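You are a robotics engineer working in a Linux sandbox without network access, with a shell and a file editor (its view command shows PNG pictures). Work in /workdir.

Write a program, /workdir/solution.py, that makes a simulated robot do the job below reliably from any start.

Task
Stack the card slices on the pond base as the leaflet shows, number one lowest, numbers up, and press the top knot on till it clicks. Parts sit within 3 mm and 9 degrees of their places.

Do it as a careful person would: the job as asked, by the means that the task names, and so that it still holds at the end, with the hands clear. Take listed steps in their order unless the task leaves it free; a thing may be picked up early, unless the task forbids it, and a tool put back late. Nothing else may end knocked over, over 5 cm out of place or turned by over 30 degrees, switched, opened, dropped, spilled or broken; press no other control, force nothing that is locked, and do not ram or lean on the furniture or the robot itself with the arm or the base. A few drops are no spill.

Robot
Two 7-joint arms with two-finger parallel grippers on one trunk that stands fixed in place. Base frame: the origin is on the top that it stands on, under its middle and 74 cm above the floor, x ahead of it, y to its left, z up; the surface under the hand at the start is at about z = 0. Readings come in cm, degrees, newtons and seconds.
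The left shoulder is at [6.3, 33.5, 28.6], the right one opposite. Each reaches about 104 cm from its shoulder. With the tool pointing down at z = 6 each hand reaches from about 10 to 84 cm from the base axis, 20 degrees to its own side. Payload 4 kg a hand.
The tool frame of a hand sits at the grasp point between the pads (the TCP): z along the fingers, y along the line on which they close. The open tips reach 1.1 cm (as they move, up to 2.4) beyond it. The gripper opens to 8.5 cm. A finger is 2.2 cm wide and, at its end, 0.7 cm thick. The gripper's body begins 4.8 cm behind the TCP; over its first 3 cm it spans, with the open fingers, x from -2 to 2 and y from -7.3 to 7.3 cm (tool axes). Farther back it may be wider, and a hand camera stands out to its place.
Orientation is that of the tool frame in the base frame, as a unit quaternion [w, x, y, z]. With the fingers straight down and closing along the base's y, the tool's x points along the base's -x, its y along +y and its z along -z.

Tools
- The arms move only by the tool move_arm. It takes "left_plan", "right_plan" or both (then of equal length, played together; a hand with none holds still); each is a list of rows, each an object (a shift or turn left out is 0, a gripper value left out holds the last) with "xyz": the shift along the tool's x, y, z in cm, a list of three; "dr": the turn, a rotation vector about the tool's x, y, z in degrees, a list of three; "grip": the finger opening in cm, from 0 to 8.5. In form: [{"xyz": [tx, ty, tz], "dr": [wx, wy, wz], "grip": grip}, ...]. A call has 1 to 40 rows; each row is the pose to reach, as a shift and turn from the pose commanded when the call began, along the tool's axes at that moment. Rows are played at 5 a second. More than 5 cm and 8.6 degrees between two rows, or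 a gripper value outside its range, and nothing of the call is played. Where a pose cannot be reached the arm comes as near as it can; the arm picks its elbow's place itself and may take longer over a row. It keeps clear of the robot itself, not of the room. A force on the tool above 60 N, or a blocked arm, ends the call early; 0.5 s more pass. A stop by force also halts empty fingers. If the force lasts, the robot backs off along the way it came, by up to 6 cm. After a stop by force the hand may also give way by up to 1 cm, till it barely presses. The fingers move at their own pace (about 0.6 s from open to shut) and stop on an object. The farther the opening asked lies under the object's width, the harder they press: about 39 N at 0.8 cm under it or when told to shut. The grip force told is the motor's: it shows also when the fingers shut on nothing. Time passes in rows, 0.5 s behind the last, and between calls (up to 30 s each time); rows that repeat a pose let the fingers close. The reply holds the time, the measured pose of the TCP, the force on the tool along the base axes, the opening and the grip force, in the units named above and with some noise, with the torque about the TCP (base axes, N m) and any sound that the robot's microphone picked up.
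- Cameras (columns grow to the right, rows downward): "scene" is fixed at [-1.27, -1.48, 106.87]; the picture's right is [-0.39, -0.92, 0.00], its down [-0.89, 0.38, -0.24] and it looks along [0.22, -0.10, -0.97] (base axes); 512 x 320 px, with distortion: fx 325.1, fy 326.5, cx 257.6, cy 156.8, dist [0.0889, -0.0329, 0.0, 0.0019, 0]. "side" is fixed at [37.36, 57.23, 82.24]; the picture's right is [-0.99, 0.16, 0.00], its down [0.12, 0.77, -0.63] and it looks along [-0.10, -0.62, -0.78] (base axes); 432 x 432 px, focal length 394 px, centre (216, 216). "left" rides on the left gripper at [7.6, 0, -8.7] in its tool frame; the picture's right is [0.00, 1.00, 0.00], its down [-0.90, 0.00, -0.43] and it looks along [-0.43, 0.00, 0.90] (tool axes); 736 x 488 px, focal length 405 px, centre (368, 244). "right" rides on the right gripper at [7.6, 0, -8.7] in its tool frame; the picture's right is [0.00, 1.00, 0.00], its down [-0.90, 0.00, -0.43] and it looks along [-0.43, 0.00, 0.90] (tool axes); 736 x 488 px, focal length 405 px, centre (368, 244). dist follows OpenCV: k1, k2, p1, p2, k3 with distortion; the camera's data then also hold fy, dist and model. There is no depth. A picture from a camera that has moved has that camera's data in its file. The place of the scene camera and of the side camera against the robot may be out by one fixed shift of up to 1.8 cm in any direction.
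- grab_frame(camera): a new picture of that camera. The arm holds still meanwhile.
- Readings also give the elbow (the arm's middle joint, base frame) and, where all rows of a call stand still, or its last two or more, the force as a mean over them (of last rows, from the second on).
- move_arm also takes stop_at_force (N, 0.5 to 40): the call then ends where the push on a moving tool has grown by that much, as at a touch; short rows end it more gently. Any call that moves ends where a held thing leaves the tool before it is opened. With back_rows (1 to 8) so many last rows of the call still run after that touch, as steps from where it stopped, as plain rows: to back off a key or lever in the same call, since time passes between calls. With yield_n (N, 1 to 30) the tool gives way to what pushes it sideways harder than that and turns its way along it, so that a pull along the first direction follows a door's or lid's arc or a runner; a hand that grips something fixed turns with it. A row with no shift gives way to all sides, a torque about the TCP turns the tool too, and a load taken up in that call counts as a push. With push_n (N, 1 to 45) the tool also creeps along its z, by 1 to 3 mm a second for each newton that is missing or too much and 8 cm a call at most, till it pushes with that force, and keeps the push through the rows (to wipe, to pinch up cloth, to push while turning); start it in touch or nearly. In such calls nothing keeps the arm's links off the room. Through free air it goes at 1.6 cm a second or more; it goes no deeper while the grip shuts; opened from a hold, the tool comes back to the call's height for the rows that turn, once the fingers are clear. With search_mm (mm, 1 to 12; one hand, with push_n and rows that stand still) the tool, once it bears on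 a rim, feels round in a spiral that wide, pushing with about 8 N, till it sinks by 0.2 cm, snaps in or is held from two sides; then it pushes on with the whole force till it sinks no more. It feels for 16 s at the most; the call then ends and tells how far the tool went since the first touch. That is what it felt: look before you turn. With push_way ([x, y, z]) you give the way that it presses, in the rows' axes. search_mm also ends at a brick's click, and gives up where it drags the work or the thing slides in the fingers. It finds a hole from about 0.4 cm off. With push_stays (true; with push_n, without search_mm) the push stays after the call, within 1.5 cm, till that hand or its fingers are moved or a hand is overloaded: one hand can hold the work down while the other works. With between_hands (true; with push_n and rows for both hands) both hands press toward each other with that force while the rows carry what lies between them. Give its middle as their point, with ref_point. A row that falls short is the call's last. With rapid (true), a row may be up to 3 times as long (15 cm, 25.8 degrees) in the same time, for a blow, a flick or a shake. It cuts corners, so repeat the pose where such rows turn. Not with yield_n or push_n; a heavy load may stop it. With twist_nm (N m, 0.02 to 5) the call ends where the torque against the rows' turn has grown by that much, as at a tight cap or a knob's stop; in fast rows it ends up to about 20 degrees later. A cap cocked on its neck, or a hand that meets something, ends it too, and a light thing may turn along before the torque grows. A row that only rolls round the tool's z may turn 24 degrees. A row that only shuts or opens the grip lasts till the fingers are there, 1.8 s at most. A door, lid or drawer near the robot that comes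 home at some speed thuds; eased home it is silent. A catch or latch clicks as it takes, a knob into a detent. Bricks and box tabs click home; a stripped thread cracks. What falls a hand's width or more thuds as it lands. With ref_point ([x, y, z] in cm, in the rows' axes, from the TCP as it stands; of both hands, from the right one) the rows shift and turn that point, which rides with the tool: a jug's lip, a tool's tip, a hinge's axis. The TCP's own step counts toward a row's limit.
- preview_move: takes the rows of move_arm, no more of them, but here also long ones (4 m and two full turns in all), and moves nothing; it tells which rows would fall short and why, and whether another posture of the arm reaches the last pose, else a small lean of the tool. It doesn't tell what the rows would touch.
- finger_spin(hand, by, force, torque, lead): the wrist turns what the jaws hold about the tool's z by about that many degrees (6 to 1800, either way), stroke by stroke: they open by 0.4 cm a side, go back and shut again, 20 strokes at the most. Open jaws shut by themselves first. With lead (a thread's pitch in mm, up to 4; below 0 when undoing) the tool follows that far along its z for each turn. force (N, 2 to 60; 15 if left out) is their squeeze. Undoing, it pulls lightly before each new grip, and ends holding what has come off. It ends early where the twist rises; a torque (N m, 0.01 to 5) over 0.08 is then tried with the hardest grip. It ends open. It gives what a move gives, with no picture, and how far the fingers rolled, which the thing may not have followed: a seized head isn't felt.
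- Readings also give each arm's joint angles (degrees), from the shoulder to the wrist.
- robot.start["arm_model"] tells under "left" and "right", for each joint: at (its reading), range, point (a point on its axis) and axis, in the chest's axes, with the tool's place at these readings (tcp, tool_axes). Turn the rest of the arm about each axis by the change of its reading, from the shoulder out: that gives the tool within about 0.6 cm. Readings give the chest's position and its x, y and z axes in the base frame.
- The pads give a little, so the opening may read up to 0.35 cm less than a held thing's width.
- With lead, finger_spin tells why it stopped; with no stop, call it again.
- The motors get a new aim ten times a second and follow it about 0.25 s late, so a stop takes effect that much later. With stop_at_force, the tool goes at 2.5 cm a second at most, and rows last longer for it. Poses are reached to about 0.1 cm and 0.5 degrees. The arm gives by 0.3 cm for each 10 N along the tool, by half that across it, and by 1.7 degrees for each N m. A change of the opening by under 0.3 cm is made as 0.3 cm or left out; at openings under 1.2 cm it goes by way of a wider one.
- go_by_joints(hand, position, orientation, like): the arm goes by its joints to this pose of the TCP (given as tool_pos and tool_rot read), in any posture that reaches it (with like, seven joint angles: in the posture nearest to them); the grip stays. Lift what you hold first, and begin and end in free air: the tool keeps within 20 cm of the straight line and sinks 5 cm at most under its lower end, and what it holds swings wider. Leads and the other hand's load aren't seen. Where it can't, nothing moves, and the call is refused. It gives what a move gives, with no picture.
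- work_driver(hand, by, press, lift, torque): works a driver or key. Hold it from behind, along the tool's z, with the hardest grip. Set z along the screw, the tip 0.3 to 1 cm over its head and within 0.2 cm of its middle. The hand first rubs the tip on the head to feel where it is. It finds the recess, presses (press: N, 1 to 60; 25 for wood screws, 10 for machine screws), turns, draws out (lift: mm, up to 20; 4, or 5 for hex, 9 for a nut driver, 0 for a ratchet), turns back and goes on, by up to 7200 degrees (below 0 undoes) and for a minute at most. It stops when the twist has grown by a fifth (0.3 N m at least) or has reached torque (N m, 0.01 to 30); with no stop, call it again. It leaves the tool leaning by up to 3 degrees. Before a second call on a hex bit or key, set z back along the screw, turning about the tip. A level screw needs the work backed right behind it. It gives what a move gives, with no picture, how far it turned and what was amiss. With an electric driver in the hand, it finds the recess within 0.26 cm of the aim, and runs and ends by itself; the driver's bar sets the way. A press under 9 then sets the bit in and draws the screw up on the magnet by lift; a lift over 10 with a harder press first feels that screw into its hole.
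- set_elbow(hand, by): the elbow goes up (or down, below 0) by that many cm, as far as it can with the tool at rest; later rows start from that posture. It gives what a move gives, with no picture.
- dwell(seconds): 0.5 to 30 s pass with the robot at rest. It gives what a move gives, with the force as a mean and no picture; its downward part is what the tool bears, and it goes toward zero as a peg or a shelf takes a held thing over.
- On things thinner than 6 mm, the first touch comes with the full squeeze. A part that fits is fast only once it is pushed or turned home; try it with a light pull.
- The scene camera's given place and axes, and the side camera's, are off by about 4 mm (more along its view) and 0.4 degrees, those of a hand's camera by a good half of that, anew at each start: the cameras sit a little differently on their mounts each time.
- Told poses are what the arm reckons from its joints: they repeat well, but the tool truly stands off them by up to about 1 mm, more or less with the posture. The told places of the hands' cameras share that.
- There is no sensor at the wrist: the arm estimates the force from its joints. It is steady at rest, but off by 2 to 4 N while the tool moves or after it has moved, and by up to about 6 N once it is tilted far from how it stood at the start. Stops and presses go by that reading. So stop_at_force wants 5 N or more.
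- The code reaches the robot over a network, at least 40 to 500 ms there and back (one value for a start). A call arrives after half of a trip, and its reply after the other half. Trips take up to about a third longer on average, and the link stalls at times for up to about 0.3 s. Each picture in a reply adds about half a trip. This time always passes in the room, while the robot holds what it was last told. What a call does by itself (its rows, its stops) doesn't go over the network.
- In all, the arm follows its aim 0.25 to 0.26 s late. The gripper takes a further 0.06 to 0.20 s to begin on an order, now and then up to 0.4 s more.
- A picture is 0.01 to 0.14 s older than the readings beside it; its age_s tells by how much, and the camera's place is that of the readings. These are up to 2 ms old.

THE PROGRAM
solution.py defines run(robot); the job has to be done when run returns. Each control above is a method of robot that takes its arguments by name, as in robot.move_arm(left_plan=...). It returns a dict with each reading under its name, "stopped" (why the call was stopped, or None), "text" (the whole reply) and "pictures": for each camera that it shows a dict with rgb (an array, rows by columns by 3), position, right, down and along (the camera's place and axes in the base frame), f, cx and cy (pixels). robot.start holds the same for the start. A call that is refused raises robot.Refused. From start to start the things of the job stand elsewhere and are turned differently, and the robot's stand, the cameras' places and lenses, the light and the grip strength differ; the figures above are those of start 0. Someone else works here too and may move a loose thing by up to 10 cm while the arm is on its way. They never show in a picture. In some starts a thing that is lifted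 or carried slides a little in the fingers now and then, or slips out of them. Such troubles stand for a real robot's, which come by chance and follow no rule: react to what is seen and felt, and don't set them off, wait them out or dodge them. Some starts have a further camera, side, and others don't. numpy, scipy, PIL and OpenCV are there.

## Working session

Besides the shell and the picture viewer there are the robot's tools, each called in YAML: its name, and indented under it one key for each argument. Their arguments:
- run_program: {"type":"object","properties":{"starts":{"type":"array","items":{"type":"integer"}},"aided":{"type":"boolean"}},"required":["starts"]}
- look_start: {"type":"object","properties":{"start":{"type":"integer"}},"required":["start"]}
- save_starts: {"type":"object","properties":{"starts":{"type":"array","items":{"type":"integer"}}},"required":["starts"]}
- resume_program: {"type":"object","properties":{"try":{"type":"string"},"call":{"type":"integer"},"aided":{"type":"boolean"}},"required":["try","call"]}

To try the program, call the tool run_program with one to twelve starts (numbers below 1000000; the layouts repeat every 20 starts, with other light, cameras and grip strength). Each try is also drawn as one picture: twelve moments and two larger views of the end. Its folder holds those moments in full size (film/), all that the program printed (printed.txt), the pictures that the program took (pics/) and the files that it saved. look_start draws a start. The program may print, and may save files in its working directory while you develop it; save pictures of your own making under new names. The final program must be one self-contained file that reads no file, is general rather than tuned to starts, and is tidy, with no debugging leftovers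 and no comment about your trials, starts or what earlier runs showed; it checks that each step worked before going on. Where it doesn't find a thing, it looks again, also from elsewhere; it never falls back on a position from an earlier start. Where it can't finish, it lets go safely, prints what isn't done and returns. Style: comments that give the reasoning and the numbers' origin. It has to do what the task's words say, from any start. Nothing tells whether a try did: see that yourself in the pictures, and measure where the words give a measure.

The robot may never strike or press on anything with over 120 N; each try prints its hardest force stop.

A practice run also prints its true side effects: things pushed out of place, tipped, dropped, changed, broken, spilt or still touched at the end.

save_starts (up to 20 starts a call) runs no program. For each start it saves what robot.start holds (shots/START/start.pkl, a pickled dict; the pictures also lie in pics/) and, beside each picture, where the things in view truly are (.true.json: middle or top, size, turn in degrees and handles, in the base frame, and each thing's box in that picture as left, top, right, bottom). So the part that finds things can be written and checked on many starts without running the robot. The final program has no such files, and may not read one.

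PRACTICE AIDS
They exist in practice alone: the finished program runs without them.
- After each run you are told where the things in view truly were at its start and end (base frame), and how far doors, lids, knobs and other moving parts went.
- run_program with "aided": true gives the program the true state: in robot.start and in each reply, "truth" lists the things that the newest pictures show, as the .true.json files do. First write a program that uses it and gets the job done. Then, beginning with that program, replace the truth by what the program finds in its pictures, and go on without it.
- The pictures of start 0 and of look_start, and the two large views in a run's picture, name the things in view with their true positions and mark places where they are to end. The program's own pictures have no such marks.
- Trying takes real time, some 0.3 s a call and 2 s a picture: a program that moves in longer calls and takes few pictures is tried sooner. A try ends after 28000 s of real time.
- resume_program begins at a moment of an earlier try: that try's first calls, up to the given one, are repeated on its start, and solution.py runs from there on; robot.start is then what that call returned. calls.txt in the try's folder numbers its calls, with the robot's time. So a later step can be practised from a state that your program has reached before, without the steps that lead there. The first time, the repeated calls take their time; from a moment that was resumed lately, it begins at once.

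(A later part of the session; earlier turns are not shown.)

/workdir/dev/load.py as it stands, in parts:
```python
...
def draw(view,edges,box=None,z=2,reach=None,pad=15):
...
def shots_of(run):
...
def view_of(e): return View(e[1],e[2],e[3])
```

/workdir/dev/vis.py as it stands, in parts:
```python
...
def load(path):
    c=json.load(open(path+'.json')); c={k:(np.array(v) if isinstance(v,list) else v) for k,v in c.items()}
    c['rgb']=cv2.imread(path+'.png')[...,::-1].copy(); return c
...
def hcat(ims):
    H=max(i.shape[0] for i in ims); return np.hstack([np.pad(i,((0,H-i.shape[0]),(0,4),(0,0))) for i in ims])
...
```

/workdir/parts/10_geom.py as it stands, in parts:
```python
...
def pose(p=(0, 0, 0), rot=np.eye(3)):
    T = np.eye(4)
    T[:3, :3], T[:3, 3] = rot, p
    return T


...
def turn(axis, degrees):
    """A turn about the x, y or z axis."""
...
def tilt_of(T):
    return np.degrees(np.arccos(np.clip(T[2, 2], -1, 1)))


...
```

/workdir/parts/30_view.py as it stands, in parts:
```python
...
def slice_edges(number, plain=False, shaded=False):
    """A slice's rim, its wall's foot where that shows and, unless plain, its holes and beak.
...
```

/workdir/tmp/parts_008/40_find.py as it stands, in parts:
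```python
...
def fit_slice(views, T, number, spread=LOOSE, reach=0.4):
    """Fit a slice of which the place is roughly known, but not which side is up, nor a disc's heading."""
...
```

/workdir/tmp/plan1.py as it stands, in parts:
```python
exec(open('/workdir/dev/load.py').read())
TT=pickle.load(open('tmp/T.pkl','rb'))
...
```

run_program:
  starts: [0,5,7,9,10,16,6,8,13,19]
  aided: true

```text
start 0: the program ran to its end; ended at 536 s after 345 calls; force stops 0; side effects: none; picture: runs/009_start0/film.png
truly, at the start (base frame, cm): body slice middle [17.4, 10.0, 1.4], turned -90.0 degrees; body slice middle [36.9, -22.5, 1.4], turned -90.0 degrees; body slice middle [17.4, -22.5, 1.4], turned -90.0 degrees; body slice middle [38.3, 4.5, 1.4], turned -161.0 degrees; body slice middle [27.4, -22.5, 1.4], turned -90.0 degrees; body slice middle [27.4, 10.0, 1.4], turned -90.0 degrees; neck slice middle [25.4, -43.9, 0.5], turned 28.0 degrees; head slice middle [18.1, 32.5, 0.5], turned 57.0 degrees; beak slice middle [38.5, 32.3, 0.5], turned -65.0 degrees; eye slice middle [20.4, -34.5, 1.4], turned 130.0 degrees; head slice middle [36.4, 20.0, 1.4], turned -29.0 degrees; head slice middle [29.8, -33.1, 1.4], turned 100.0 degrees; top knot middle [45.3, 13.2, 0.9], turned 59.0 degrees; duck model leaflet middle [56.9, -6.0, 13.3], turned -90.0 degrees; duck model board middle [27.4, -6.0, 0.5], turned -90.0 degrees; pond base middle [22.9, -6.0, 8.6], turned -90.0 degrees
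truly, at the end (base frame, cm): body slice middle [22.9, -5.5, 3.6], turned -90.0 degrees; body slice middle [23.0, -5.6, 4.6], turned -90.0 degrees; body slice middle [23.0, -5.8, 5.6], turned -90.0 degrees; body slice middle [22.9, -6.2, 6.6], turned -90.0 degrees; body slice middle [23.0, -6.7, 7.6], turned -90.0 degrees; body slice middle [23.0, -7.2, 8.6], turned -90.0 degrees; neck slice middle [22.9, -3.1, 9.6], turned -90.0 degrees; head slice middle [22.9, -3.1, 10.6], turned -90.0 degrees; beak slice middle [22.9, -2.3, 11.5], turned -88.0 degrees; eye slice middle [23.0, -3.1, 12.5], turned -90.0 degrees; head slice middle [23.0, -3.2, 13.5], turned -90.0 degrees; head slice middle [23.0, -3.1, 14.5], turned -90.0 degrees; top knot middle [22.9, -3.2, 16.4], turned 109.0 degrees

start 5: the program ran to its end; ended at 522 s after 385 calls; force stops 0; side effects: none; picture: runs/009_start5/film.png
truly, at the start (base frame, cm): body slice middle [17.4, 30.0, 1.4], turned -90.0 degrees; body slice middle [36.9, -2.5, 1.4], turned -90.0 degrees; body slice middle [17.4, -2.5, 1.4], turned -90.0 degrees; body slice middle [42.5, 14.5, 1.4], turned -91.0 degrees; body slice middle [27.4, -2.5, 1.4], turned -90.0 degrees; body slice middle [27.4, 30.0, 1.4], turned -90.0 degrees; neck slice middle [34.5, -17.8, 1.4], turned 87.0 degrees; head slice middle [19.1, 52.7, 0.5], turned 117.0 degrees; beak slice middle [39.2, 49.3, 0.9], turned -155.0 degrees; eye slice middle [5.1, -16.2, 0.5], turned 38.0 degrees; head slice middle [35.3, 39.3, 1.4], turned 15.0 degrees; head slice middle [26.7, -24.0, 0.5], turned -86.0 degrees; top knot middle [45.2, -3.3, 0.9], turned -35.0 degrees; duck model leaflet middle [56.9, 14.0, 13.3], turned -90.0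 degrees; duck model board middle [27.4, 14.0, 0.5], turned -90.0 degrees; pond base middle [22.9, 14.0, 8.6], turned -90.0 degrees
truly, at the end (base frame, cm): body slice middle [23.0, 14.5, 3.6], turned -90.0 degrees; body slice middle [23.0, 14.4, 4.6], turned -90.0 degrees; body slice middle [22.9, 14.2, 5.6], turned -90.0 degrees; body slice middle [22.9, 13.7, 6.6], turned -90.0 degrees; body slice middle [23.0, 13.3, 7.6], turned -90.0 degrees; body slice middle [23.0, 12.8, 8.6], turned -90.0 degrees; neck slice middle [22.9, 16.8, 9.6], turned -90.0 degrees; head slice middle [23.0, 16.8, 10.6], turned -90.0 degrees; beak slice middle [22.9, 17.6, 11.5], turned -90.0 degrees; eye slice middle [22.9, 16.8, 12.5], turned -90.0 degrees; head slice middle [22.9, 16.8, 13.5], turned -90.0 degrees; head slice middle [23.0, 16.8, 14.5], turned -90.0 degrees; top knot middle [22.9, 16.8, 16.4], turned 101.0 degrees; duck model leaflet middle [56.9, 14.0, 13.3], turned -90.0 degrees

start 7: the program ran to its end; ended at 684 s after 365 calls; force stops 0; side effects: none; picture: runs/009_start7/film.png
truly, at the start (base frame, cm): body slice middle [22.4, 30.0, 1.4], turned -90.0 degrees; body slice middle [41.9, -2.5, 1.4], turned -90.0 degrees; body slice middle [22.4, -2.5, 1.4], turned -90.0 degrees; body slice middle [41.9, 30.0, 1.4], turned -90.0 degrees; body slice middle [32.4, -2.5, 1.4], turned -90.0 degrees; body slice middle [32.4, 30.0, 1.4], turned -90.0 degrees; neck slice middle [42.3, -23.8, 0.5], turned -138.0 degrees; head slice middle [22.4, 42.0, 1.4], turned -90.0 degrees; beak slice middle [38.2, 43.1, 1.4], turned 103.0 degrees; eye slice middle [16.4, -17.5, 1.2], turned -27.0 degrees; head slice middle [27.9, 50.8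, 0.5], turned 103.0 degrees; head slice middle [43.5, -14.5, 1.4], turned 33.0 degrees; top knot middle [49.5, 23.2, 0.9], turned -4.0 degrees; duck model leaflet middle [61.9, 14.0, 13.3], turned -90.0 degrees; pond base middle [27.9, 14.0, 8.6], turned -90.0 degrees; duck model board middle [32.4, 14.0, 0.5], turned -90.0 degrees
truly, at the end (base frame, cm): body slice middle [27.9, 14.6, 3.6], turned -90.0 degrees; body slice middle [28.0, 14.5, 4.6], turned -90.0 degrees; body slice middle [28.0, 14.3, 5.6], turned -90.0 degrees; body slice middle [28.0, 13.8, 6.6], turned -89.0 degrees; body slice middle [28.0, 13.3, 7.6], turned -89.0 degrees; body slice middle [28.0, 12.8, 8.6], turned -90.0 degrees; neck slice middle [27.9, 16.9, 9.6], turned -90.0 degrees; head slice middle [28.0, 16.9, 10.6], turned -90.0 degrees; beak slice middle [28.0, 17.7, 11.5], turned -90.0 degrees; eye slice middle [27.9, 16.9, 12.5], turned -90.0 degrees; head slice middle [27.9, 16.9, 13.5], turned -90.0 degrees; head slice middle [28.0, 16.9, 14.5], turned -90.0 degrees; top knot middle [27.9, 16.8, 16.4], turned -77.0 degrees; duck model leaflet middle [61.9, 14.0, 13.3], turned -90.0 degrees

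start 9: the program ran to its end; ended at 103 s after 61 calls; force stops 0; side effects: none; picture: runs/009_start9/film.png
truly, at the start (base frame, cm): body slice middle [17.4, 30.0, 1.4], turned -90.0 degrees; body slice middle [36.9, -2.5, 1.4], turned -90.0 degrees; body slice middle [17.4, -2.5, 1.4], turned -90.0 degrees; body slice middle [37.8, 21.6, 1.4], turned -179.0 degrees; body slice middle [27.4, -2.5, 1.4], turned -90.0 degrees; body slice middle [27.4, 30.0, 1.4], turned -90.0 degrees; neck slice middle [44.3, -17.8, 1.0], turned 119.0 degrees; head slice middle [17.4, 42.0, 1.4], turned -90.0 degrees; beak slice middle [44.3, 43.1, 1.1], turned -26.0 degrees; eye slice middle [19.1, -12.0, 1.4], turned 92.0 degrees; head slice middle [35.8, 42.3, 1.4], turned -19.0 degrees; head slice middle [43.3, -9.4, 1.2], turned 98.0 degrees; top knot middle [44.6, 11.1, 0.9], turned -107.0 degrees; duck model leaflet middle [56.9, 14.0, 13.3], turned -90.0 degrees; duck model board middle [27.4, 14.0, 0.5], turned -90.0 degrees; pond base middle [22.9, 14.0, 8.6], turned -90.0 degrees
truly, at the end (base frame, cm): body slice middle [16.7, 23.4, 1.4], turned -70.0 degrees; body slice middle [36.9, -2.5, 1.4], turned -90.0 degrees; body slice middle [17.4, -2.5, 1.4], turned -90.0 degrees; body slice middle [37.8, 21.6, 1.4], turned -179.0 degrees; body slice middle [27.4, -2.5, 1.4], turned -90.0 degrees; body slice middle [27.4, 30.0, 1.4], turned -90.0 degrees; neck slice middle [44.3, -17.8, 1.0], turned 119.0 degrees; head slice middle [17.4, 42.0, 1.4], turned -90.0 degrees; beak slice middle [44.3, 43.1, 1.1], turned -26.0 degrees; eye slice middle [19.1, -12.0, 1.4], turned 92.0 degrees; head slice middle [35.8, 42.3, 1.4], turned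 -19.0 degrees; head slice middle [43.3, -9.4, 1.2], turned 98.0 degrees; top knot middle [44.6, 11.1, 0.9], turned -107.0 degrees; duck model leaflet middle [56.9, 14.0, 13.3], turned -90.0 degrees

start 10: the program ran to its end; ended at 339 s after 144 calls; force stops 0; side effects: none; picture: runs/009_start10/film.png
truly, at the start (base frame, cm): body slice middle [22.4, 15.0, 1.4], turned -90.0 degrees; body slice middle [48.2, -17.6, 1.3], turned 89.0 degrees; body slice middle [22.4, -17.5, 1.4], turned -90.0 degrees; body slice middle [43.4, 14.9, 1.4], turned 78.0 degrees; body slice middle [32.4, -17.5, 1.4], turned -90.0 degrees; body slice middle [32.4, 15.0, 1.4], turned -90.0 degrees; neck slice middle [39.4, -40.2, 0.5], turned 140.0 degrees; head slice middle [22.4, 27.0, 1.4], turned -90.0 degrees; beak slice middle [45.0, 32.2, 1.4], turned 166.0 degrees; eye slice middle [25.2, -29.1, 1.4], turned -69.0 degrees; head slice middle [33.3, 37.6, 0.5], turned -68.0 degrees; head slice middle [48.3, -39.0, 0.5], turned -82.0 degrees; top knot middle [47.6, -0.3, 1.8], turned 92.0 degrees; pond base middle [27.9, -1.0, 8.6], turned -90.0 degrees; duck model board middle [32.4, -1.0, 0.5], turned -90.0 degrees; duck model leaflet middle [61.9, -1.0, 13.3], turned -90.0 degrees
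truly, at the end (base frame, cm): body slice middle [28.0, -0.5, 3.6], turned -90.0 degrees; body slice middle [48.3, -17.6, 1.3], turned 89.0 degrees; body slice middle [22.4, -17.5, 1.4], turned -90.0 degrees; body slice middle [43.4, 14.9, 1.4], turned 78.0 degrees; body slice middle [32.4, -17.5, 1.4], turned -90.0 degrees; body slice middle [32.4, 15.0, 1.4], turned -90.0 degrees; neck slice middle [39.4, -40.2, 0.5], turned 140.0 degrees; head slice middle [22.4, 27.0, 1.4], turned -90.0 degrees; beak slice middle [45.0, 32.2, 1.4], turned 166.0 degrees; eye slice middle [25.2, -29.1, 1.4], turned -69.0 degrees; head slice middle [33.3, 37.6, 0.5], turned -68.0 degrees; head slice middle [48.3, -39.0, 0.5], turned -82.0 degrees; top knot middle [47.2, -0.3, 1.8], turned 173.0 degrees

start 16: the program ran to its end; ended at 645 s after 401 calls; force stops 0; side effects: none; picture: runs/009_start16/film.png
truly, at the start (base frame, cm): body slice middle [22.4, 25.0, 1.4], turned -90.0 degrees; body slice middle [41.9, -7.5, 1.4], turned -90.0 degrees; body slice middle [22.4, -7.5, 1.4], turned -90.0 degrees; body slice middle [41.9, 25.0, 1.4], turned -90.0 degrees; body slice middle [32.4, -7.5, 1.4], turned -90.0 degrees; body slice middle [32.4, 25.0, 1.4], turned -90.0 degrees; neck slice middle [35.4, -19.6, 1.4], turned -54.0 degrees; head slice middle [22.4, 37.0, 1.4], turned -90.0 degrees; beak slice middle [49.8, 37.5, 1.0], turned 89.0 degrees; eye slice middle [24.8, -20.9, 1.4], turned 28.0 degrees; head slice middle [41.3, 44.0, 1.0], turned 22.0 degrees; head slice middle [34.5, -27.9, 0.5], turned 10.0 degrees; top knot middle [50.5, 1.9, 0.9], turned -41.0 degrees; duck model leaflet middle [61.7, 9.9, 13.3], turned -91.0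 degrees; duck model board middle [32.4, 9.0, 0.5], turned -90.0 degrees; pond base middle [27.9, 9.0, 8.6], turned -90.0 degrees
truly, at the end (base frame, cm): body slice middle [28.0, 9.5, 3.6], turned -90.0 degrees; body slice middle [28.0, 9.5, 4.6], turned -90.0 degrees; body slice middle [28.0, 9.2, 5.6], turned -90.0 degrees; body slice middle [27.9, 8.8, 6.6], turned -90.0 degrees; body slice middle [28.0, 8.3, 7.6], turned -90.0 degrees; body slice middle [28.0, 7.8, 8.6], turned -90.0 degrees; neck slice middle [28.0, 11.9, 9.6], turned -90.0 degrees; head slice middle [27.9, 11.9, 10.6], turned -91.0 degrees; beak slice middle [27.9, 12.7, 11.5], turned -90.0 degrees; eye slice middle [28.0, 11.8, 12.5], turned -90.0 degrees; head slice middle [28.0, 11.8, 13.5], turned -91.0 degrees; head slice middle [28.0, 11.8, 14.5], turned -90.0 degrees; top knot middle [27.9, 11.8, 16.4], turned 12.0 degrees

start 6: the program ran to its end; ended at 573 s after 367 calls; force stops 0; side effects: none; picture: runs/009_start6/film.png
truly, at the start (base frame, cm): body slice middle [17.4, 25.0, 1.4], turned -90.0 degrees; body slice middle [36.9, -7.5, 1.4], turned -90.0 degrees; body slice middle [17.4, -7.5, 1.4], turned -90.0 degrees; body slice middle [39.9, 18.9, 1.4], turned 51.0 degrees; body slice middle [27.4, -7.5, 1.4], turned -90.0 degrees; body slice middle [27.4, 25.0, 1.4], turned -90.0 degrees; neck slice middle [34.3, -21.8, 1.4], turned -2.0 degrees; head slice middle [17.4, 37.0, 1.4], turned -90.0 degrees; beak slice middle [36.9, 36.5, 1.4], turned -90.0 degrees; eye slice middle [10.7, -19.9, 1.1], turned -110.0 degrees; head slice middle [43.8, 46.3, 0.5], turned 48.0 degrees; head slice middle [39.6, -19.0, 1.4], turned 17.0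 degrees; top knot middle [42.5, -6.1, 1.8], turned -40.0 degrees; duck model leaflet middle [56.9, 9.0, 13.3], turned -90.0 degrees; duck model board middle [27.4, 9.0, 0.5], turned -90.0 degrees; pond base middle [22.9, 9.0, 8.6], turned -90.0 degrees
truly, at the end (base frame, cm): body slice middle [22.9, 9.5, 3.6], turned -90.0 degrees; body slice middle [23.0, 9.5, 4.6], turned -90.0 degrees; body slice middle [23.0, 9.3, 5.6], turned -90.0 degrees; body slice middle [22.9, 8.7, 6.6], turned -90.0 degrees; body slice middle [23.0, 8.3, 7.6], turned -90.0 degrees; body slice middle [23.0, 7.8, 8.6], turned -90.0 degrees; neck slice middle [23.0, 11.9, 9.6], turned -90.0 degrees; head slice middle [23.0, 11.9, 10.6], turned -90.0 degrees; beak slice middle [22.9, 12.7, 11.5], turned -90.0 degrees; eye slice middle [22.9, 11.8, 12.5], turned -90.0 degrees; head slice middle [23.0, 11.8, 13.5], turned -89.0 degrees; head slice middle [22.9, 11.8, 14.5], turned -90.0 degrees; top knot middle [22.9, 11.8, 16.4], turned -167.0 degrees

start 8: the program ran to its end; ended at 551 s after 351 calls; force stops 0; side effects: none; picture: runs/009_start8/film.png
truly, at the start (base frame, cm): body slice middle [27.4, 10.0, 1.4], turned -90.0 degrees; body slice middle [46.9, -22.5, 1.4], turned -90.0 degrees; body slice middle [27.4, -22.5, 1.4], turned -90.0 degrees; body slice middle [47.4, 10.7, 1.4], turned -37.0 degrees; body slice middle [37.4, -22.5, 1.4], turned -90.0 degrees; body slice middle [37.4, 10.0, 1.4], turned -90.0 degrees; neck slice middle [50.7, -35.5, 1.4], turned -38.0 degrees; head slice middle [24.0, 32.1, 0.5], turned -96.0 degrees; beak slice middle [51.1, 24.9, 1.4], turned 85.0 degrees; eye slice middle [19.9, -34.7, 1.0],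 turned -30.0 degrees; head slice middle [37.4, 22.0, 1.4], turned -90.0 degrees; head slice middle [40.9, -32.8, 1.4], turned -89.0 degrees; top knot middle [50.8, -5.1, 1.8], turned 152.0 degrees; pond base middle [32.9, -6.0, 8.6], turned -90.0 degrees; duck model board middle [37.4, -6.0, 0.5], turned -90.0 degrees; duck model leaflet middle [66.8, -11.1, 13.3], turned -90.0 degrees
truly, at the end (base frame, cm): body slice middle [32.9, -5.5, 3.6], turned -90.0 degrees; body slice middle [33.0, -5.5, 4.6], turned -90.0 degrees; body slice middle [33.0, -5.7, 5.6], turned -90.0 degrees; body slice middle [33.0, -6.3, 6.6], turned -90.0 degrees; body slice middle [33.0, -6.7, 7.6], turned -90.0 degrees; body slice middle [33.0, -7.2, 8.6], turned -90.0 degrees; neck slice middle [33.0, -3.1, 9.6], turned -90.0 degrees; head slice middle [32.9, -3.2, 10.6], turned -89.0 degrees; beak slice middle [32.9, -2.3, 11.5], turned -88.0 degrees; eye slice middle [32.9, -3.1, 12.5], turned -90.0 degrees; head slice middle [32.9, -3.1, 13.5], turned -90.0 degrees; head slice middle [32.9, -3.1, 14.5], turned -90.0 degrees; top knot middle [32.9, -3.2, 16.4], turned -49.0 degrees

start 13: the program ran to its end; ended at 660 s after 390 calls; force stops 0; side effects: none; picture: runs/009_start13/film.png
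truly, at the start (base frame, cm): body slice middle [17.4, 25.0, 1.4], turned -90.0 degrees; body slice middle [36.9, -7.5, 1.4], turned -90.0 degrees; body slice middle [17.4, -7.5, 1.4], turned -90.0 degrees; body slice middle [36.9, 25.0, 1.4], turned -90.0 degrees; body slice middle [27.4, -7.5, 1.4], turned -90.0 degrees; body slice middle [27.4, 25.0, 1.4], turned -90.0 degrees; neck slice middle [40.2, -24.4, 1.3], turned 77.0 degrees; head slice middle [17.4, 37.0, 1.4], turned -90.0 degrees; beak slice middle [40.3, 44.9, 0.9], turned -130.0 degrees; eye slice middle [18.5, -19.3, 1.4], turned -116.0 degrees; head slice middle [44.2, 36.2, 1.1], turned 73.0 degrees; head slice middle [25.0, -29.7, 0.5], turned 43.0 degrees; top knot middle [47.3, 24.5, 0.9], turned 98.0 degrees; duck model leaflet middle [55.3, -0.8, 13.3], turned -88.0 degrees; pond base middle [22.9, 9.0, 8.6], turned -90.0 degrees; duck model board middle [27.4, 9.0, 0.5], turned -90.0 degrees
truly, at the end (base frame, cm): body slice middle [22.9, 9.6, 3.6], turned -90.0 degrees; body slice middle [22.9, 9.5, 4.6], turned -90.0 degrees; body slice middle [22.9, 9.3, 5.6], turned -90.0 degrees; body slice middle [22.9, 8.8, 6.6], turned -90.0 degrees; body slice middle [22.9, 8.3, 7.6], turned -89.0 degrees; body slice middle [22.9, 7.9, 8.6], turned -90.0 degrees; neck slice middle [22.9, 11.9, 9.6], turned -90.0 degrees; head slice middle [22.9, 11.9, 10.6], turned -90.0 degrees; beak slice middle [22.9, 12.7, 11.5], turned -90.0 degrees; eye slice middle [22.9, 11.9, 12.5], turned -91.0 degrees; head slice middle [22.9, 11.9, 13.5], turned -90.0 degrees; head slice middle [22.9, 11.9, 14.5], turned -90.0 degrees; top knot middle [22.9, 11.9, 16.4], turned -132.0 degrees

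start 19: the program ran to its end; ended at 592 s after 375 calls; force stops 0; side effects: none; picture: runs/009_start19/film.png
truly, at the start (base frame, cm): body slice middle [27.4, 15.0, 1.4], turned -90.0 degrees; body slice middle [46.9, -17.5, 1.4], turned -90.0 degrees; body slice middle [27.4, -17.5, 1.4], turned -90.0 degrees; body slice middle [46.9, 15.0, 1.4], turned -90.0 degrees; body slice middle [37.4, -17.5, 1.4], turned -90.0 degrees; body slice middle [37.4, 15.0, 1.4], turned -90.0 degrees; neck slice middle [40.3, -33.6, 1.4], turned 93.0 degrees; head slice middle [27.3, 36.4, 0.5], turned -84.0 degrees; beak slice middle [49.3, 29.7, 1.4], turned 135.0 degrees; eye slice middle [15.0, -28.2, 0.5], turned -164.0 degrees; head slice middle [37.4, 27.0, 1.4], turned -90.0 degrees; head slice middle [48.3, -34.3, 1.3], turned -16.0 degrees; top knot middle [47.4, 5.6, 1.8], turned 126.0 degrees; pond base middle [32.9, -1.0, 8.6], turned -90.0 degrees; duck model board middle [37.4, -1.0, 0.5], turned -90.0 degrees; duck model leaflet middle [66.6, -1.8, 13.3], turned -89.0 degrees
truly, at the end (base frame, cm): body slice middle [32.9, -0.5, 3.6], turned -90.0 degrees; body slice middle [32.9, -0.6, 4.6], turned -90.0 degrees; body slice middle [32.9, -0.8, 5.6], turned -90.0 degrees; body slice middle [32.9, -1.3, 6.6], turned -90.0 degrees; body slice middle [32.9, -1.8, 7.6], turned -90.0 degrees; body slice middle [32.8, -2.3, 8.6], turned -90.0 degrees; neck slice middle [32.9, 1.8, 9.6], turned -90.0 degrees; head slice middle [32.9, 1.8, 10.6], turned -91.0 degrees; beak slice middle [32.8, 2.7, 11.5], turned -90.0 degrees; eye slice middle [32.9, 1.9, 12.5], turned -90.0 degrees; head slice middle [32.9, 1.8, 13.5], turned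 -90.0 degrees; head slice middle [32.9, 1.8, 14.5], turned -90.0 degrees; top knot middle [32.9, 1.8, 16.4], turned 50.0 degrees
```

```bash
cd /workdir; cat > dev/sum.sh <<'E'
# notable lines of a run's logs: sum.sh 009 [starts...]
r=$1; shift; for d in $( [ $# = 0 ] && ls -d /workdir/runs/${r}_start* || for s in "$@"; do echo /workdir/runs/${r}_start$s; done ); do echo "== ${d##*/} $(tail -1 $d/log.txt | cut -c1-40)"
grep -E 'RELAY|trying|nudge |replan|backing|refused|Stopped|Traceback|Error|HARNESS|not on post|left the tool|thud|lay down' $d/log.txt | cut -c1-130 | uniq -c | sed 's/^ *1 //'; done
E
bash dev/sum.sh 009; grep -h "base check" runs/009_start*/log.txt | awk '{print $3}' | sort -n | awk '{a[NR]=$1} END{print NR,a[1],a[2],a[3],a[int(NR*.1)],a[int(NR/2)]}'
```

```text
== 009_start0 END calls 345 t 535.8 cpu 56.64444779
[65 t=125] PLAN 3 left RELAY at [ 17.42 -20.08   0.92] cost 0.6 lean 10/10
  lay down [35.99 -7.4   1.02] tilt 0 lean 10
== 009_start10 END calls 144 t 339.1 cpu 108.2395329
[38 t=68] PLAN 2 right RELAY at [ 48.   -19.95   0.93] cost 12.4 lean 9/5
  refused by preview right 11.082462194389104
  refused by preview right 11.682462194389103
[43 t=76] PLAN 2 right RELAY at [ 48.11 -19.94   0.91] cost 11.7 lean 13/0
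  replan 0.7395658093112116 0.07074866398761628 4.223247872898308
  nudge right [ 49.43 -17.65   4.53] [ 44.13 -17.65   4.53]
  nudge right [ 49.36 -17.76   4.57] [ 44.06 -17.76   4.57]
  replan 0.7870397785878522 0.4106125268395812 11.366321501011829
[74 t=139] PLAN 2 right RELAY at [ 48.11 -20.07   0.96] cost 10.2 lean 4/0
  replan 0.8736177014289189 0.22417214477446543 3.189627714432104
[78 t=155] PLAN 2 right RELAY at [ 48.12 -20.11   0.87] cost 11.5 lean 12/5
  replan 0.9487158221228843 0.20210235370798504 2.0234431600897134
  nudge right [ 49.33 -17.74   4.56] [ 44.03 -17.74   4.56]
  nudge right [ 49.34 -17.68   4.55] [ 44.04 -17.68   4.55]
  nudge right [ 49.33 -17.81   4.53] [ 44.03 -17.81   4.53]
  nudge right [ 49.38 -17.65   4.55] [ 44.08 -17.65   4.55]
  nudge right [ 49.57 -17.65   4.53] [ 44.27 -17.65   4.53]
  nudge right [ 49.56 -17.64   4.53] [ 44.26 -17.64   4.53]
  replan 0.7600963715609184 0.4227017730452924 11.087192810978232
  refused by preview right 7.630440817552415
[133 t=298] PLAN 2 right RELAY at [ 48.18 -20.09   1.13] cost 7.0 lean 4/0
  replan 0.9125536292005804 0.1983072233227433 5.431519072765864
  nudge right [ 49.55 -17.64   4.54] [ 44.25 -17.64   4.54]
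Stopped, since slice 2 would not go on. Not put on: slice 2, slice 3, slice 4, slice 5, slice 6, slice 7, slice 8, slice 9, slice 
== 009_start13 END calls 390 t 660.3 cpu 78.015192009
    [285 move_arm] stopped in row 3 (left hand): the held thing left the tool; the commanded pose is now the measured one
slice 11: it slipped out of the fingers; trying again
      2   refused by preview right 4.233333333333333
[345 t=573] PLAN 13 left RELAY at [48.25 24.72  0.88] cost 3.3 lean 0/0
  lay down [33.63 -5.9   1.98] tilt 89 lean 0
== 009_start16 END calls 401 t 644.4 cpu 99.267701613
  replan 0.9895621154080498 0.09240487145566063 0.6626786926350781
    [304 move_arm] heard: thud | stopped in row 12 (right hand): the held thing left the tool; the commanded pose is now the measu
slice 12: it slipped out of the fingers; trying again
      2   refused by preview right 8.57024429501367
[334 t=507] PLAN 13 left RELAY at [50.84  2.72  1.49] cost 8.6 lean 30/20
  replan 0.7219071586480907 0.23173668890422647 6.982091787916496
[341 t=529] PLAN 13 right RELAY at [50.93  2.75  1.33] cost 8.6 lean 30/5
  backing off 0.022042973723656843
[353 t=564] PLAN 13 left RELAY at [51.25  2.77  0.88] cost 10.8 lean 30/35
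the top knot: it is not made out between the fingers; trying again
  lay down [37.12 23.66  1.88] tilt 88 lean 30
== 009_start19 END calls 375 t 592.4 cpu 57.823443123
  backing off 0.11839035731326579
slice 8: it slipped out of the fingers; trying again
    [217 move_arm] heard: thud, thud
      2   refused by preview left 0.0
  refused by preview left 3.6133333333333333
== 009_start5 END calls 385 t 522.0 cpu 78.45053443
      3   refused by preview left 0.0
  refused by preview left 0.6
      2   refused by preview left 0.0
      2   refused by preview left 2.7999999999999994
  refused by preview left 0.6
  refused by preview left 0.0
slice 10: the left hand has no free way; trying again
      5   refused by preview left 0.0
[324 t=434] PLAN 13 left RELAY at [44.66 -4.07  0.89] cost 5.9 lean 0/0
  lay down [32.96 -1.1   1.91] tilt 91 lean 0
  refused by preview left 2.12
  refused by preview left 2.3933333333333335
  refused by preview left 3.12
  refused by preview left 3.3933333333333335
the top knot: the right hand has no free way; trying again
== 009_start6 END calls 367 t 572.5 cpu 68.765791902
  replan 0.9996176362583605 0.08948216162211804 1.2329987657507457
    [247 move_arm] heard: thud | stopped in row 8 (left hand): the held thing left the tool; the commanded pose is now the measure
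slice 10: it slipped out of the fingers; trying again
  refused by preview right 2.3933333333333335
the top knot: the right hand did not arrive (stopped in row 17 (right hand): the arm was blocked (hand on something outside); the 
  refused by preview right 2.3933333333333335
  refused by preview right 3.3933333333333335
  refused by preview right 3.6133333333333333
== 009_start7 END calls 365 t 683.8 cpu 66.474764851
[306 t=561] PLAN 13 left RELAY at [49.51 24.14  1.54] cost 7.2 lean 15/20
  lay down [38.91 27.55  2.37] tilt 113 lean 15
  refused by preview left 2.12
  refused by preview left 3.12
  replan 0.9193978950273338 0.11170848221770684 2.352690572165822
== 009_start8 END calls 351 t 550.5 cpu 54.75250984
slice 3: it slipped out of the fingers; trying again
    [83 move_arm] heard: thud
  refused by preview left 3.3999999999999995
  refused by preview left 0.6
== 009_start9 END calls 61 t 103.0 cpu 28.73461859
  nudge right [12.37 15.69  3.6 ] [14.39 20.59  3.6 ]
  [44] not on post
Stopped, since no hand can get at slice 1. Not put on: slice 1, slice 2, slice 3, slice 4, slice 5, slice 6, slice 7, slice 8, sli
105 0.52 0.69 0.76 0.84 0.95
```

```bash
cd /workdir; grep -v '^  part' runs/009_start9/log.txt | cut -c1-170; echo; sed -n '/PLAN 12/,$p' runs/009_start6/log.txt | tail -n +13 | cut -c1-250
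```

```text
base [22.77 16.96  3.16] -89.8 leaflet [47.11 14.3 ] board [27.28 14.09]
[15 t=26] PLAN 1 right  at [17.18 32.36  0.92] cost 1.8 lean 30/30
  [21] base q 0.77 [0.94 0.93] moved [ 0.18 -0.35  0.03] yaw -90.1 err [ 0.04 -0.19  0.09]
  [23] refit merit 1.00 [17.46 31.98  1.08] tilt 1.3 err [ 0.07 -0.31  0.2 ] yaw -0.1 tilt 1.3/0.0
  [25] refit merit 0.53 [17.51 31.94  1.14] tilt 3.7 err [2.89 9.06 0.32] yaw -2.7 tilt 3.7/0.0
  nudge right [12.37 15.69  3.6 ] [14.39 20.59  3.6 ]
  nudged [14.39 20.59  3.58] [ 2.3 -0.8 -1.4]
  [44] not on post
[45 t=78] PLAN 1 right  at [16.02 25.16  1.58] cost 4.0 lean 11/20
  [47] refit merit 0.67 [16.01 25.34  1.22] tilt 1.3 err [ 0.11 -0.22  0.29] yaw -0.0 tilt 1.3/0.0
[48 t=85] PLAN 1 right  at [16.01 25.36  1.92] cost 0.6 lean 12/10
  [50] refit merit 0.65 [16.04 25.27  1.07] tilt 0.4 err [ 0.13 -0.29  0.16] yaw -0.0 tilt 0.4/0.0
[51 t=88] PLAN 1 right  at [16.03 25.28  1.72] cost 3.4 lean 11/10
  [53] refit merit 0.65 [15.99 25.33  1.2 ] tilt 1.9 err [ 0.09 -0.23  0.25] yaw -0.0 tilt 1.9/0.0
[54 t=90] PLAN 1 right  at [15.98 25.34  1.86] cost 0.6 lean 12/10
  [56] refit merit 0.65 [16.   25.31  1.15] tilt 0.7 err [ 0.09 -0.26  0.22] yaw 0.0 tilt 0.7/0.0
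[57 t=93] PLAN 1 right  at [16.02 25.22  1.41] cost 4.0 lean 15/20
  [59] refit merit 0.66 [15.99 25.25  1.07] tilt 0.4 err [ 0.08 -0.31  0.18] yaw -0.0 tilt 0.4/0.0
Stopped, since no hand can get at slice 1. Not put on: slice 1, slice 2, slice 3, slice 4, slice 5, slice 6, slice 7, slice 8, slice 9, slice 10, slice 11, slice 12, the 
TRUE 1:1.4/-70/0 2:1.4/-90/0 3:1.4/-90/0 4:1.4/-179/0 5:1.4/-90/0 6:1.4/-90/0 7:1.0/119/19 8:1.4/-90/0 9:1.1/-26/12 10:1.4/92/0 11:1.4/-19/0 12:1.2/98/29 13:0.9/-107/88
END calls 61 t 103.0 cpu 28.73461859

  refused by preview right 2.3933333333333335
[333 t=511] PLAN 13 right  at [41.48 -5.46  1.78] cost 2.1 lean 3/90
    [335 move_arm] stops so far: 1 | stopped in row 17 (right hand): the arm was blocked (hand on something outside); the commanded pose is now the measured one
the top knot: the right hand did not arrive (stopped in row 17 (right hand): the arm was blocked (hand on something outside); the commanded pose is now the measured one); trying again
    [336 move_arm] stops so far: 1
  refused by preview right 2.3933333333333335
  refused by preview right 3.3933333333333335
  refused by preview right 3.6133333333333333
[340 t=520] PLAN 13 right  at [41.48 -5.46  1.78] cost 2.4 lean 7/80
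    [343 move_arm] stops so far: 1
    [344 move_arm] stops so far: 1
    [347 move_arm] stops so far: 1
  [348] base q 0.93 [0.73 0.62] moved [-0.    0.02 -0.09] yaw -90.1 err [ 0.01 -0.09  0.04]
    [349 move_arm] stops so far: 1
  [350] refit merit 0.99 [41.3  -5.77  1.87] tilt 87.4 err [-0.06 -0.08  0.12] yaw 82.0 tilt 87.4/88.0
    [351 move_arm] stops so far: 1
  [352] refit merit 0.98 [41.33 -5.81  1.97] tilt 88.2 err [-0.03 -0.11  0.2 ] yaw 57.5 tilt 88.2/88.0
    [353 move_arm] stops so far: 1
  [354] refit merit 0.98 [41.33 -5.84  1.98] tilt 88.5 err [-0.01 -0.13  0.21] yaw 71.2 tilt 88.5/88.0
    [355 move_arm] stops so far: 1
  grip 13 width 1.76 opening 1.77 25.9 [ 1.8 -0.1  2.3]
    [356 move_arm] stops so far: 1
  [357] held q 1.00 seen [0.58] shift [-0.   -0.01  0.03] turn [-0.05  0.88  0.51] open 1.77 err [-0.05 -0.06  0.21] yaw 75.4 tilt 87.7/88.0
    [358 move_arm] stops so far: 1
  [359] held q 0.99 seen [0.58] shift [-0.02  0.    0.04] turn [0.03 0.07 0.41] open 1.77 err [-0.03 -0.15 -0.04] yaw 152.0 tilt 0.0/1.0
  base check 0.52 [0.2] [-0.02 -0.01 -0.01]
    [360 move_arm] stops so far: 1
  [360] above off [-0.    0.01  0.02] 0.25 force [ 1.9 -0.4  0.5] q [ 101.   60.   -7.   84.   63.  102. -152.]
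    [361 move_arm] stops so far: 1
  knot left 0.14 [-0.01 -0.01  0.14] [ 1.3 -0.7  3.6]
    [362 move_arm] heard: snap | stops so far: 1
  push 12 {} [ 0.01 -0.01 -0.  ] [ 0.5 -1.4 11.2] snap
    [363 move_arm] stops so far: 1
    [364 move_arm] stops so far: 1
  [365] on post [-0.01  0.01  0.01] 0.6 true [22.9, 11.8, 16.4]
Done: all twelve slices are stacked and the top knot has clicked.
    [366 move_arm] stops so far: 1
    [367 move_arm] stops so far: 1
TRUE 1:3.6/-90/0 2:4.6/-90/0 3:5.6/-90/0 4:6.6/-90/0 5:7.6/-90/0 6:8.6/-90/0 7:9.6/-90/0 8:10.6/-90/0 9:11.5/-90/0 10:12.5/-90/0 11:13.5/-89/0 12:14.5/-90/0 13:16.4/-167/0
END calls 367 t 572.5 cpu 68.765791902
```

```bash
cd /workdir; python3 - <<'E'
import pickle,numpy as np
st,log=pickle.load(open('/workdir/runs/009_start6/log.pkl','rb'))
for n,name,kw,rep in log[326:338]:
    print(n,name,[(k,len(v) if isinstance(v,list) else v) for k,v in kw.items()],*[(rep.get(s+'_tool_pos'),rep.get(s+'_joint angles'),rep.get(s+'_elbow')) for s in ('left','right') if name!='preview_move'])
    if name=='preview_move' or rep.get('stopped'): print('    ',rep['text'][-700:])
E
cat runs/009_start6/printed.txt | tail -5; cat tmp/mont.py; ls runs/009_start9/pics | head -30
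```

```text
327 move_arm [('right_plan', 1)] ([47.08, 39.77, 42.12], [-18.4, 15.1, -12.9, 68.3, 3.5, 97.1, 76.3], [16.1, 36.9, 69.19]) ([23.05, 11.8, 19.36], [100.6, 36.2, 53.1, 91.1, -31.7, 68.9, -71.4], [2.2, -8.0, 62.21])
328 move_arm [('right_plan', 7), ('stop_at_force', 7.0)] ([47.08, 39.77, 42.12], [-18.4, 15.1, -12.9, 68.3, 3.5, 97.1, 76.3], [16.1, 36.9, 69.19]) ([23.01, 11.78, 16.5], [100.5, 38.5, 52.8, 93.8, -34.4, 65.2, -69.1], [1.91, -6.7, 61.18])
329 move_arm [('right_plan', 1)] ([47.08, 39.77, 42.12], [-18.4, 15.1, -12.9, 68.3, 3.5, 97.1, 76.3], [16.1, 36.9, 69.19]) ([23.02, 11.78, 16.5], [100.4, 38.5, 52.7, 93.7, -34.4, 65.2, -68.7], [1.99, -6.72, 61.19])
330 move_arm [('right_plan', 3)] ([47.08, 39.77, 42.11], [-18.4, 15.1, -12.9, 68.3, 3.5, 97.1, 76.3], [16.1, 36.9, 69.19]) ([23.06, 11.81, 22.6], [101.4, 34.1, 54.6, 88.0, -29.8, 73.2, -72.7], [2.02, -9.29, 63.11])
331 grab_frame [('camera', 'right')] (None, None, None) (None, None, None)
332 preview_move [('right_plan', 40)]
     right hand would fall short: row 31, 32, 33, 34, 35, 36, 37, 38, 39, 40 (row 31: the arm would meet the robot's body; short by 0.3 cm and 66.0 degrees; another posture of the arm reaches the last pose)
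333 preview_move [('right_plan', 40)]
     every row is in reach
334 preview_move [('right_plan', 17)]
     every row is in reach
335 move_arm [('right_plan', 17)] ([47.07, 39.78, 42.13], [-18.4, 15.1, -12.9, 68.3, 3.5, 97.1, 76.3], [16.1, 36.9, 69.19]) ([33.61, 9.72, 17.57], [22.3, 67.1, -1.0, 84.0, -69.5, 100.3, -26.9], [42.11, -18.79, 44.92])
     .1, 76.3]
left_elbow: [16.1, 36.9, 69.19]
right_tool_pos: [33.61, 9.72, 17.57]
right_tool_rot: [0.27, -0.654, 0.266, 0.655]
right_contact_force: [0.5, 0.7, 1.1]
right_moment: [-0.38, -0.33, 0.24]
right_opening: 4.23
right_finger_force: 0.1
right_joint angles: [22.3, 67.1, -1.0, 84.0, -69.5, 100.3, -26.9]
right_elbow: [42.11, -18.79, 44.92]
right joints allow a turn about the tool's z of: [150.0, -290.0]
the right wrist leant on something, up to 15 N
chest position: [-0.0, -0.0, 28.59]
chest axes: [[1.0, 0.0, 0.0001], [0.0, 1.0, 0.0], [-0.0001, 0.0, 1.0]]
stops so far: 1
stopped in row 17 (right hand): the arm was blocked (hand on something outside); the commanded pose is now the measured one
336 move_arm [('right_plan', 6)] ([47.08, 39.77, 42.11], [-18.4, 15.1, -12.9, 68.3, 3.5, 97.1, 76.3], [16.1, 36.9, 69.19]) ([33.64, 9.73, 29.02], [21.2, 54.1, -2.8, 86.7, -70.8, 102.5, -37.4], [38.0, -21.2, 53.3])
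337 preview_move [('right_plan', 40)]
     right hand would fall short: row 33 (row 33: joint 6 at its end (1 is at the shoulder); short by 3.3 cm and 312.0 degrees; another posture of the arm reaches the last pose)
338 preview_move [('right_plan', 40)]
     right hand would fall short: row 33 (row 33: joint 6 at its end (1 is at the shoulder); short by 3.1 cm and 313.0 degrees; another posture of the arm reaches the last pose)
import sys,cv2,numpy as np
out=sys.argv[1]; cols=int(sys.argv[2]); rot=sys.argv[3]=='r'
ims=[cv2.imread(f) for f in sys.argv[4:]]
if rot: ims=[i[::-1,::-1].copy() for i in ims]
H=max(i.shape[0] for i in ims);W=max(i.shape[1] for i in ims)
rows=(len(ims)+cols-1)//cols
big=np.zeros((H*rows,W*cols,3),np.uint8)
for j,im in enumerate(ims):
    cv2.putText(im,sys.argv[4+j].split('/')[-1],(5,15),0,0.5,(255,0,255),1)
    big[(j//cols)*H:(j//cols)*H+im.shape[0],(j%cols)*W:(j%cols)*W+im.shape[1]]=im
cv2.imwrite(out,big)
000_left.json
000_left.png
000_right.json
000_right.png
000_scene.json
000_scene.png
000_side.json
000_side.png
009_left.json
009_left.png
011_left.json
011_left.png
015_right.json
015_right.png
017_right.json
017_right.png
022_right.json
022_right.png
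025_right.json
025_right.png
028_right.json
028_right.png
030_right.json
030_right.png
032_right.json
032_right.png
036_left.json
036_left.png
047_right.json
047_right.png
```

```bash
cd /workdir; grep -v '^  part' runs/009_start10/log.txt | sed -n '/PLAN 2/,$p' | cut -c1-130 | head -42; cat > tmp/sh.py <<'E'
exec(open('/workdir/dev/load.py').read())
# sh.py RUN out cols calls... : montage of pictures by call number
sh=shots_of(sys.argv[1]); ims=[]
for c in sys.argv[4:]:
    im=sh[int(c)][1]['rgb'][...,::-1].copy(); cv2.putText(im,c,(5,20),0,.7,(255,0,255),2); ims.append(cv2.resize(im,None,fx=.7,fy=.7,interpolation=cv2.INTER_AREA))
cols=int(sys.argv[3])
while len(ims)%cols: ims.append(0*ims[0])
cv2.imwrite(sys.argv[2],np.vstack([np.hstack(ims[i:i+cols]) for i in range(0,len(ims),cols)]))
E
python3 -c "
exec(open('dev/load.py').read()); print(list(shots_of('009_start10')))"
```

```text
[38 t=68] PLAN 2 right RELAY at [ 48.   -19.95   0.93] cost 12.4 lean 9/5
  [40] refit merit 0.70 [ 48.11 -19.94   1.33] tilt 19.0 err [0.08 0.04 0.58] yaw 0.7 tilt 19.0/20.0
  refused by preview right 11.082462194389104
  refused by preview right 11.682462194389103
[43 t=76] PLAN 2 right RELAY at [ 48.11 -19.94   0.91] cost 11.7 lean 13/0
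  [45] refit merit 0.81 [ 48.15 -20.08   1.05] tilt 15.9 err [ 0.1  -0.11  0.35] yaw 0.7 tilt 15.9/20.0
  [47] refit merit 0.74 [ 48.06 -20.15   1.05] tilt 18.8 err [ 0.06 -0.16  0.23] yaw 0.1 tilt 18.8/20.0
  replan 0.7395658093112116 0.07074866398761628 4.223247872898308
  nudge right [ 49.43 -17.65   4.53] [ 44.13 -17.65   4.53]
  nudged [ 44.1  -17.64   4.53] [ 1.5 -0.8  0. ]
  nudge right [ 49.36 -17.76   4.57] [ 44.06 -17.76   4.57]
  nudged [ 44.01 -17.73   4.61] [ 0.7 -0.3  0.1]
[64 t=122] PLAN 2 right  at [ 48.2  -20.15   0.94] cost 0.6 lean 11/10
  [70] base q 0.97 [1. 1.] moved [0.02 0.01 0.02] yaw -89.9 err [ 0.11 -0.14  0.21]
  [73] refit merit 0.79 [ 48.11 -20.07   1.08] tilt 15.4 err [ 0.08 -0.06  0.2 ] yaw 0.2 tilt 15.4/19.0
  replan 0.7870397785878522 0.4106125268395812 11.366321501011829
[74 t=139] PLAN 2 right RELAY at [ 48.11 -20.07   0.96] cost 10.2 lean 4/0
  [77] refit merit 0.87 [ 48.12 -20.11   1.05] tilt 17.8 err [ 0.11 -0.12  0.26] yaw 0.1 tilt 17.8/19.0
  replan 0.8736177014289189 0.22417214477446543 3.189627714432104
[78 t=155] PLAN 2 right RELAY at [ 48.12 -20.11   0.87] cost 11.5 lean 12/5
  [81] refit merit 0.95 [ 48.1  -20.07   1.11] tilt 19.2 err [ 0.1  -0.07  0.26] yaw 0.3 tilt 19.2/19.0
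  replan 0.9487158221228843 0.20210235370798504 2.0234431600897134
  nudge right [ 49.33 -17.74   4.56] [ 44.03 -17.74   4.56]
  nudged [ 44.   -17.73   4.58] [ 1.5  0.6 -0.2]
  nudge right [ 49.34 -17.68   4.55] [ 44.04 -17.68   4.55]
  nudged [ 43.99 -17.7    4.56] [ 1.5  0.1 -0.7]
  nudge right [ 49.33 -17.81   4.53] [ 44.03 -17.81   4.53]
  nudged [ 44.02 -17.8    4.5 ] [ 1.4  0.3 -0.3]
  nudge right [ 49.38 -17.65   4.55] [ 44.08 -17.65   4.55]
  nudged [ 44.05 -17.7    4.57] [ 1.3  0.1 -0.1]
  nudge right [ 49.57 -17.65   4.53] [ 44.27 -17.65   4.53]
  nudged [ 44.27 -17.68   4.55] [ 1.1  1.  -0.5]
  nudge right [ 49.56 -17.64   4.53] [ 44.26 -17.64   4.53]
  nudged [ 44.21 -17.6    4.54] [2.  0.2 0.6]
[129 t=287] PLAN 2 right  at [ 48.3  -20.17   0.91] cost 0.6 lean 11/10
  [131] refit merit 0.76 [ 48.18 -20.09   1.24] tilt 14.4 err [ 0.05 -0.08  0.31] yaw -0.0 tilt 14.4/19.0
  replan 0.7600963715609184 0.4227017730452924 11.087192810978232
  refused by preview right 7.630440817552415
[133 t=298] PLAN 2 right RELAY at [ 48.18 -20.09   1.13] cost 7.0 lean 4/0
  [136] refit merit 0.91 [ 48.18 -20.14   1.04] tilt 18.7 err [ 0.08 -0.14  0.22] yaw 0.2 tilt 18.7/19.0
  replan 0.9125536292005804 0.1983072233227433 5.431519072765864
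  nudge right [ 49.55 -17.64   4.54] [ 44.25 -17.64   4.54]
[7, 9, 12, 14, 18, 21, 23, 25, 27, 30, 32, 37, 40, 45, 47, 54, 61, 63, 67, 70, 73, 77, 81, 89, 97, 105, 112, 119, 126, 128, 131, 136]
```

```bash
cd /workdir; python3 tmp/sh.py 009_start10 tmp/a.png 2 40 45 47 61
```

```text
(no output)
```

View /workdir/tmp/a.png

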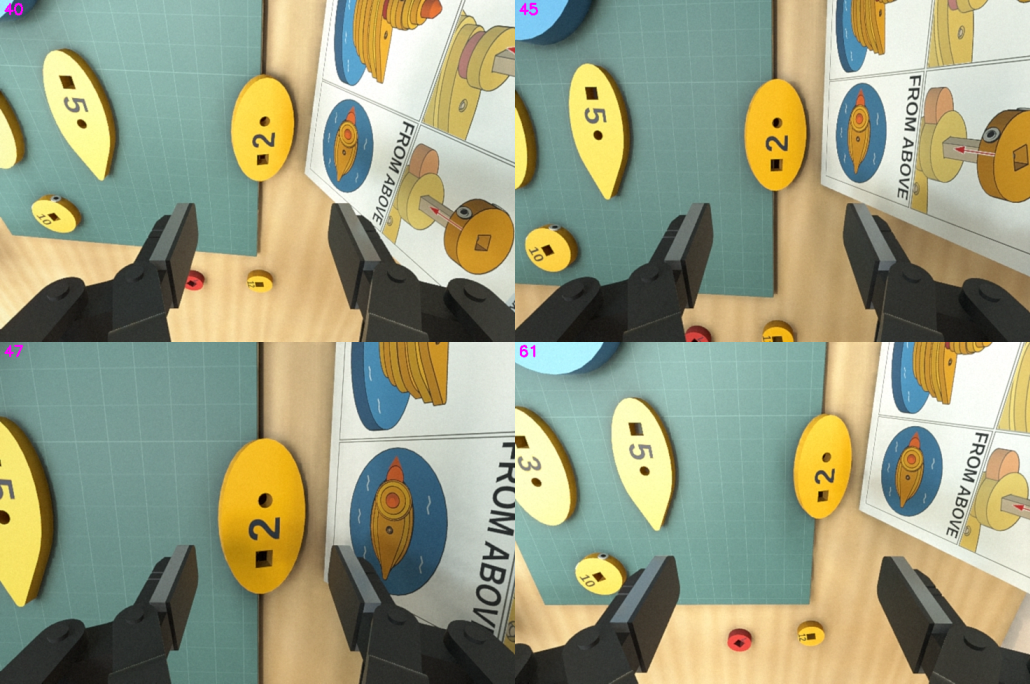

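```bash
cd /workdir; cat > tmp/f1.py <<'E'
exec(open('/workdir/dev/load.py').read())
sh=shots_of('009_start10'); ims=[]
T0=pose([48.11,-20.1,1.0])@turn('y',19)@turn('z',89)
for cs in ([40],[45],[45,47],[47],[73]):
    vs=[view_of(sh[c]) for c in cs]
    for T in (T0, pose([48.11,-20.1,1.0])@turn('y',14)@turn('z',89)):
        f=fit_slice(vs,T,2,reach=.25); print(cs,f.pose[:3,3],tilt_of(f.pose),f.score,f.seen)
    ims.append(cv2.resize(draw(vs[-1],slice_edges(2)(vs[-1],f.pose),z=None),None,fx=2,fy=2))
cv2.imwrite('tmp/a.png',hcat(ims))
E
python3 tmp/f1.py
```

```text
[40] [ 48.084 -20.124   1.076] 19.606307846335767 [0.912] [1.]
[40] [ 48.084 -20.126   1.073] 19.52637435187991 [0.912] [1.]
[45] [ 48.147 -20.095   1.024] 15.927649627177695 [0.799] [1.]
[45] [ 48.152 -20.078   1.051] 15.840874884992301 [0.812] [1.]
[45, 47] [ 48.061 -20.155   1.048] 18.91069055035935 [0.586 0.892] [1. 1.]
[45, 47] [ 48.064 -20.153   1.05 ] 18.72321491722324 [0.589 0.888] [1. 1.]
[47] [ 48.047 -20.168   1.043] 19.428996240952014 [0.919] [1.]
[47] [ 48.047 -20.168   1.042] 19.403030320022193 [0.919] [1.]
[73] [ 48.101 -20.052   1.012] 18.590806608098685 [0.889] [1.]
[73] [ 48.11  -20.059   1.031] 16.92739078923527 [0.868] [1.]
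```

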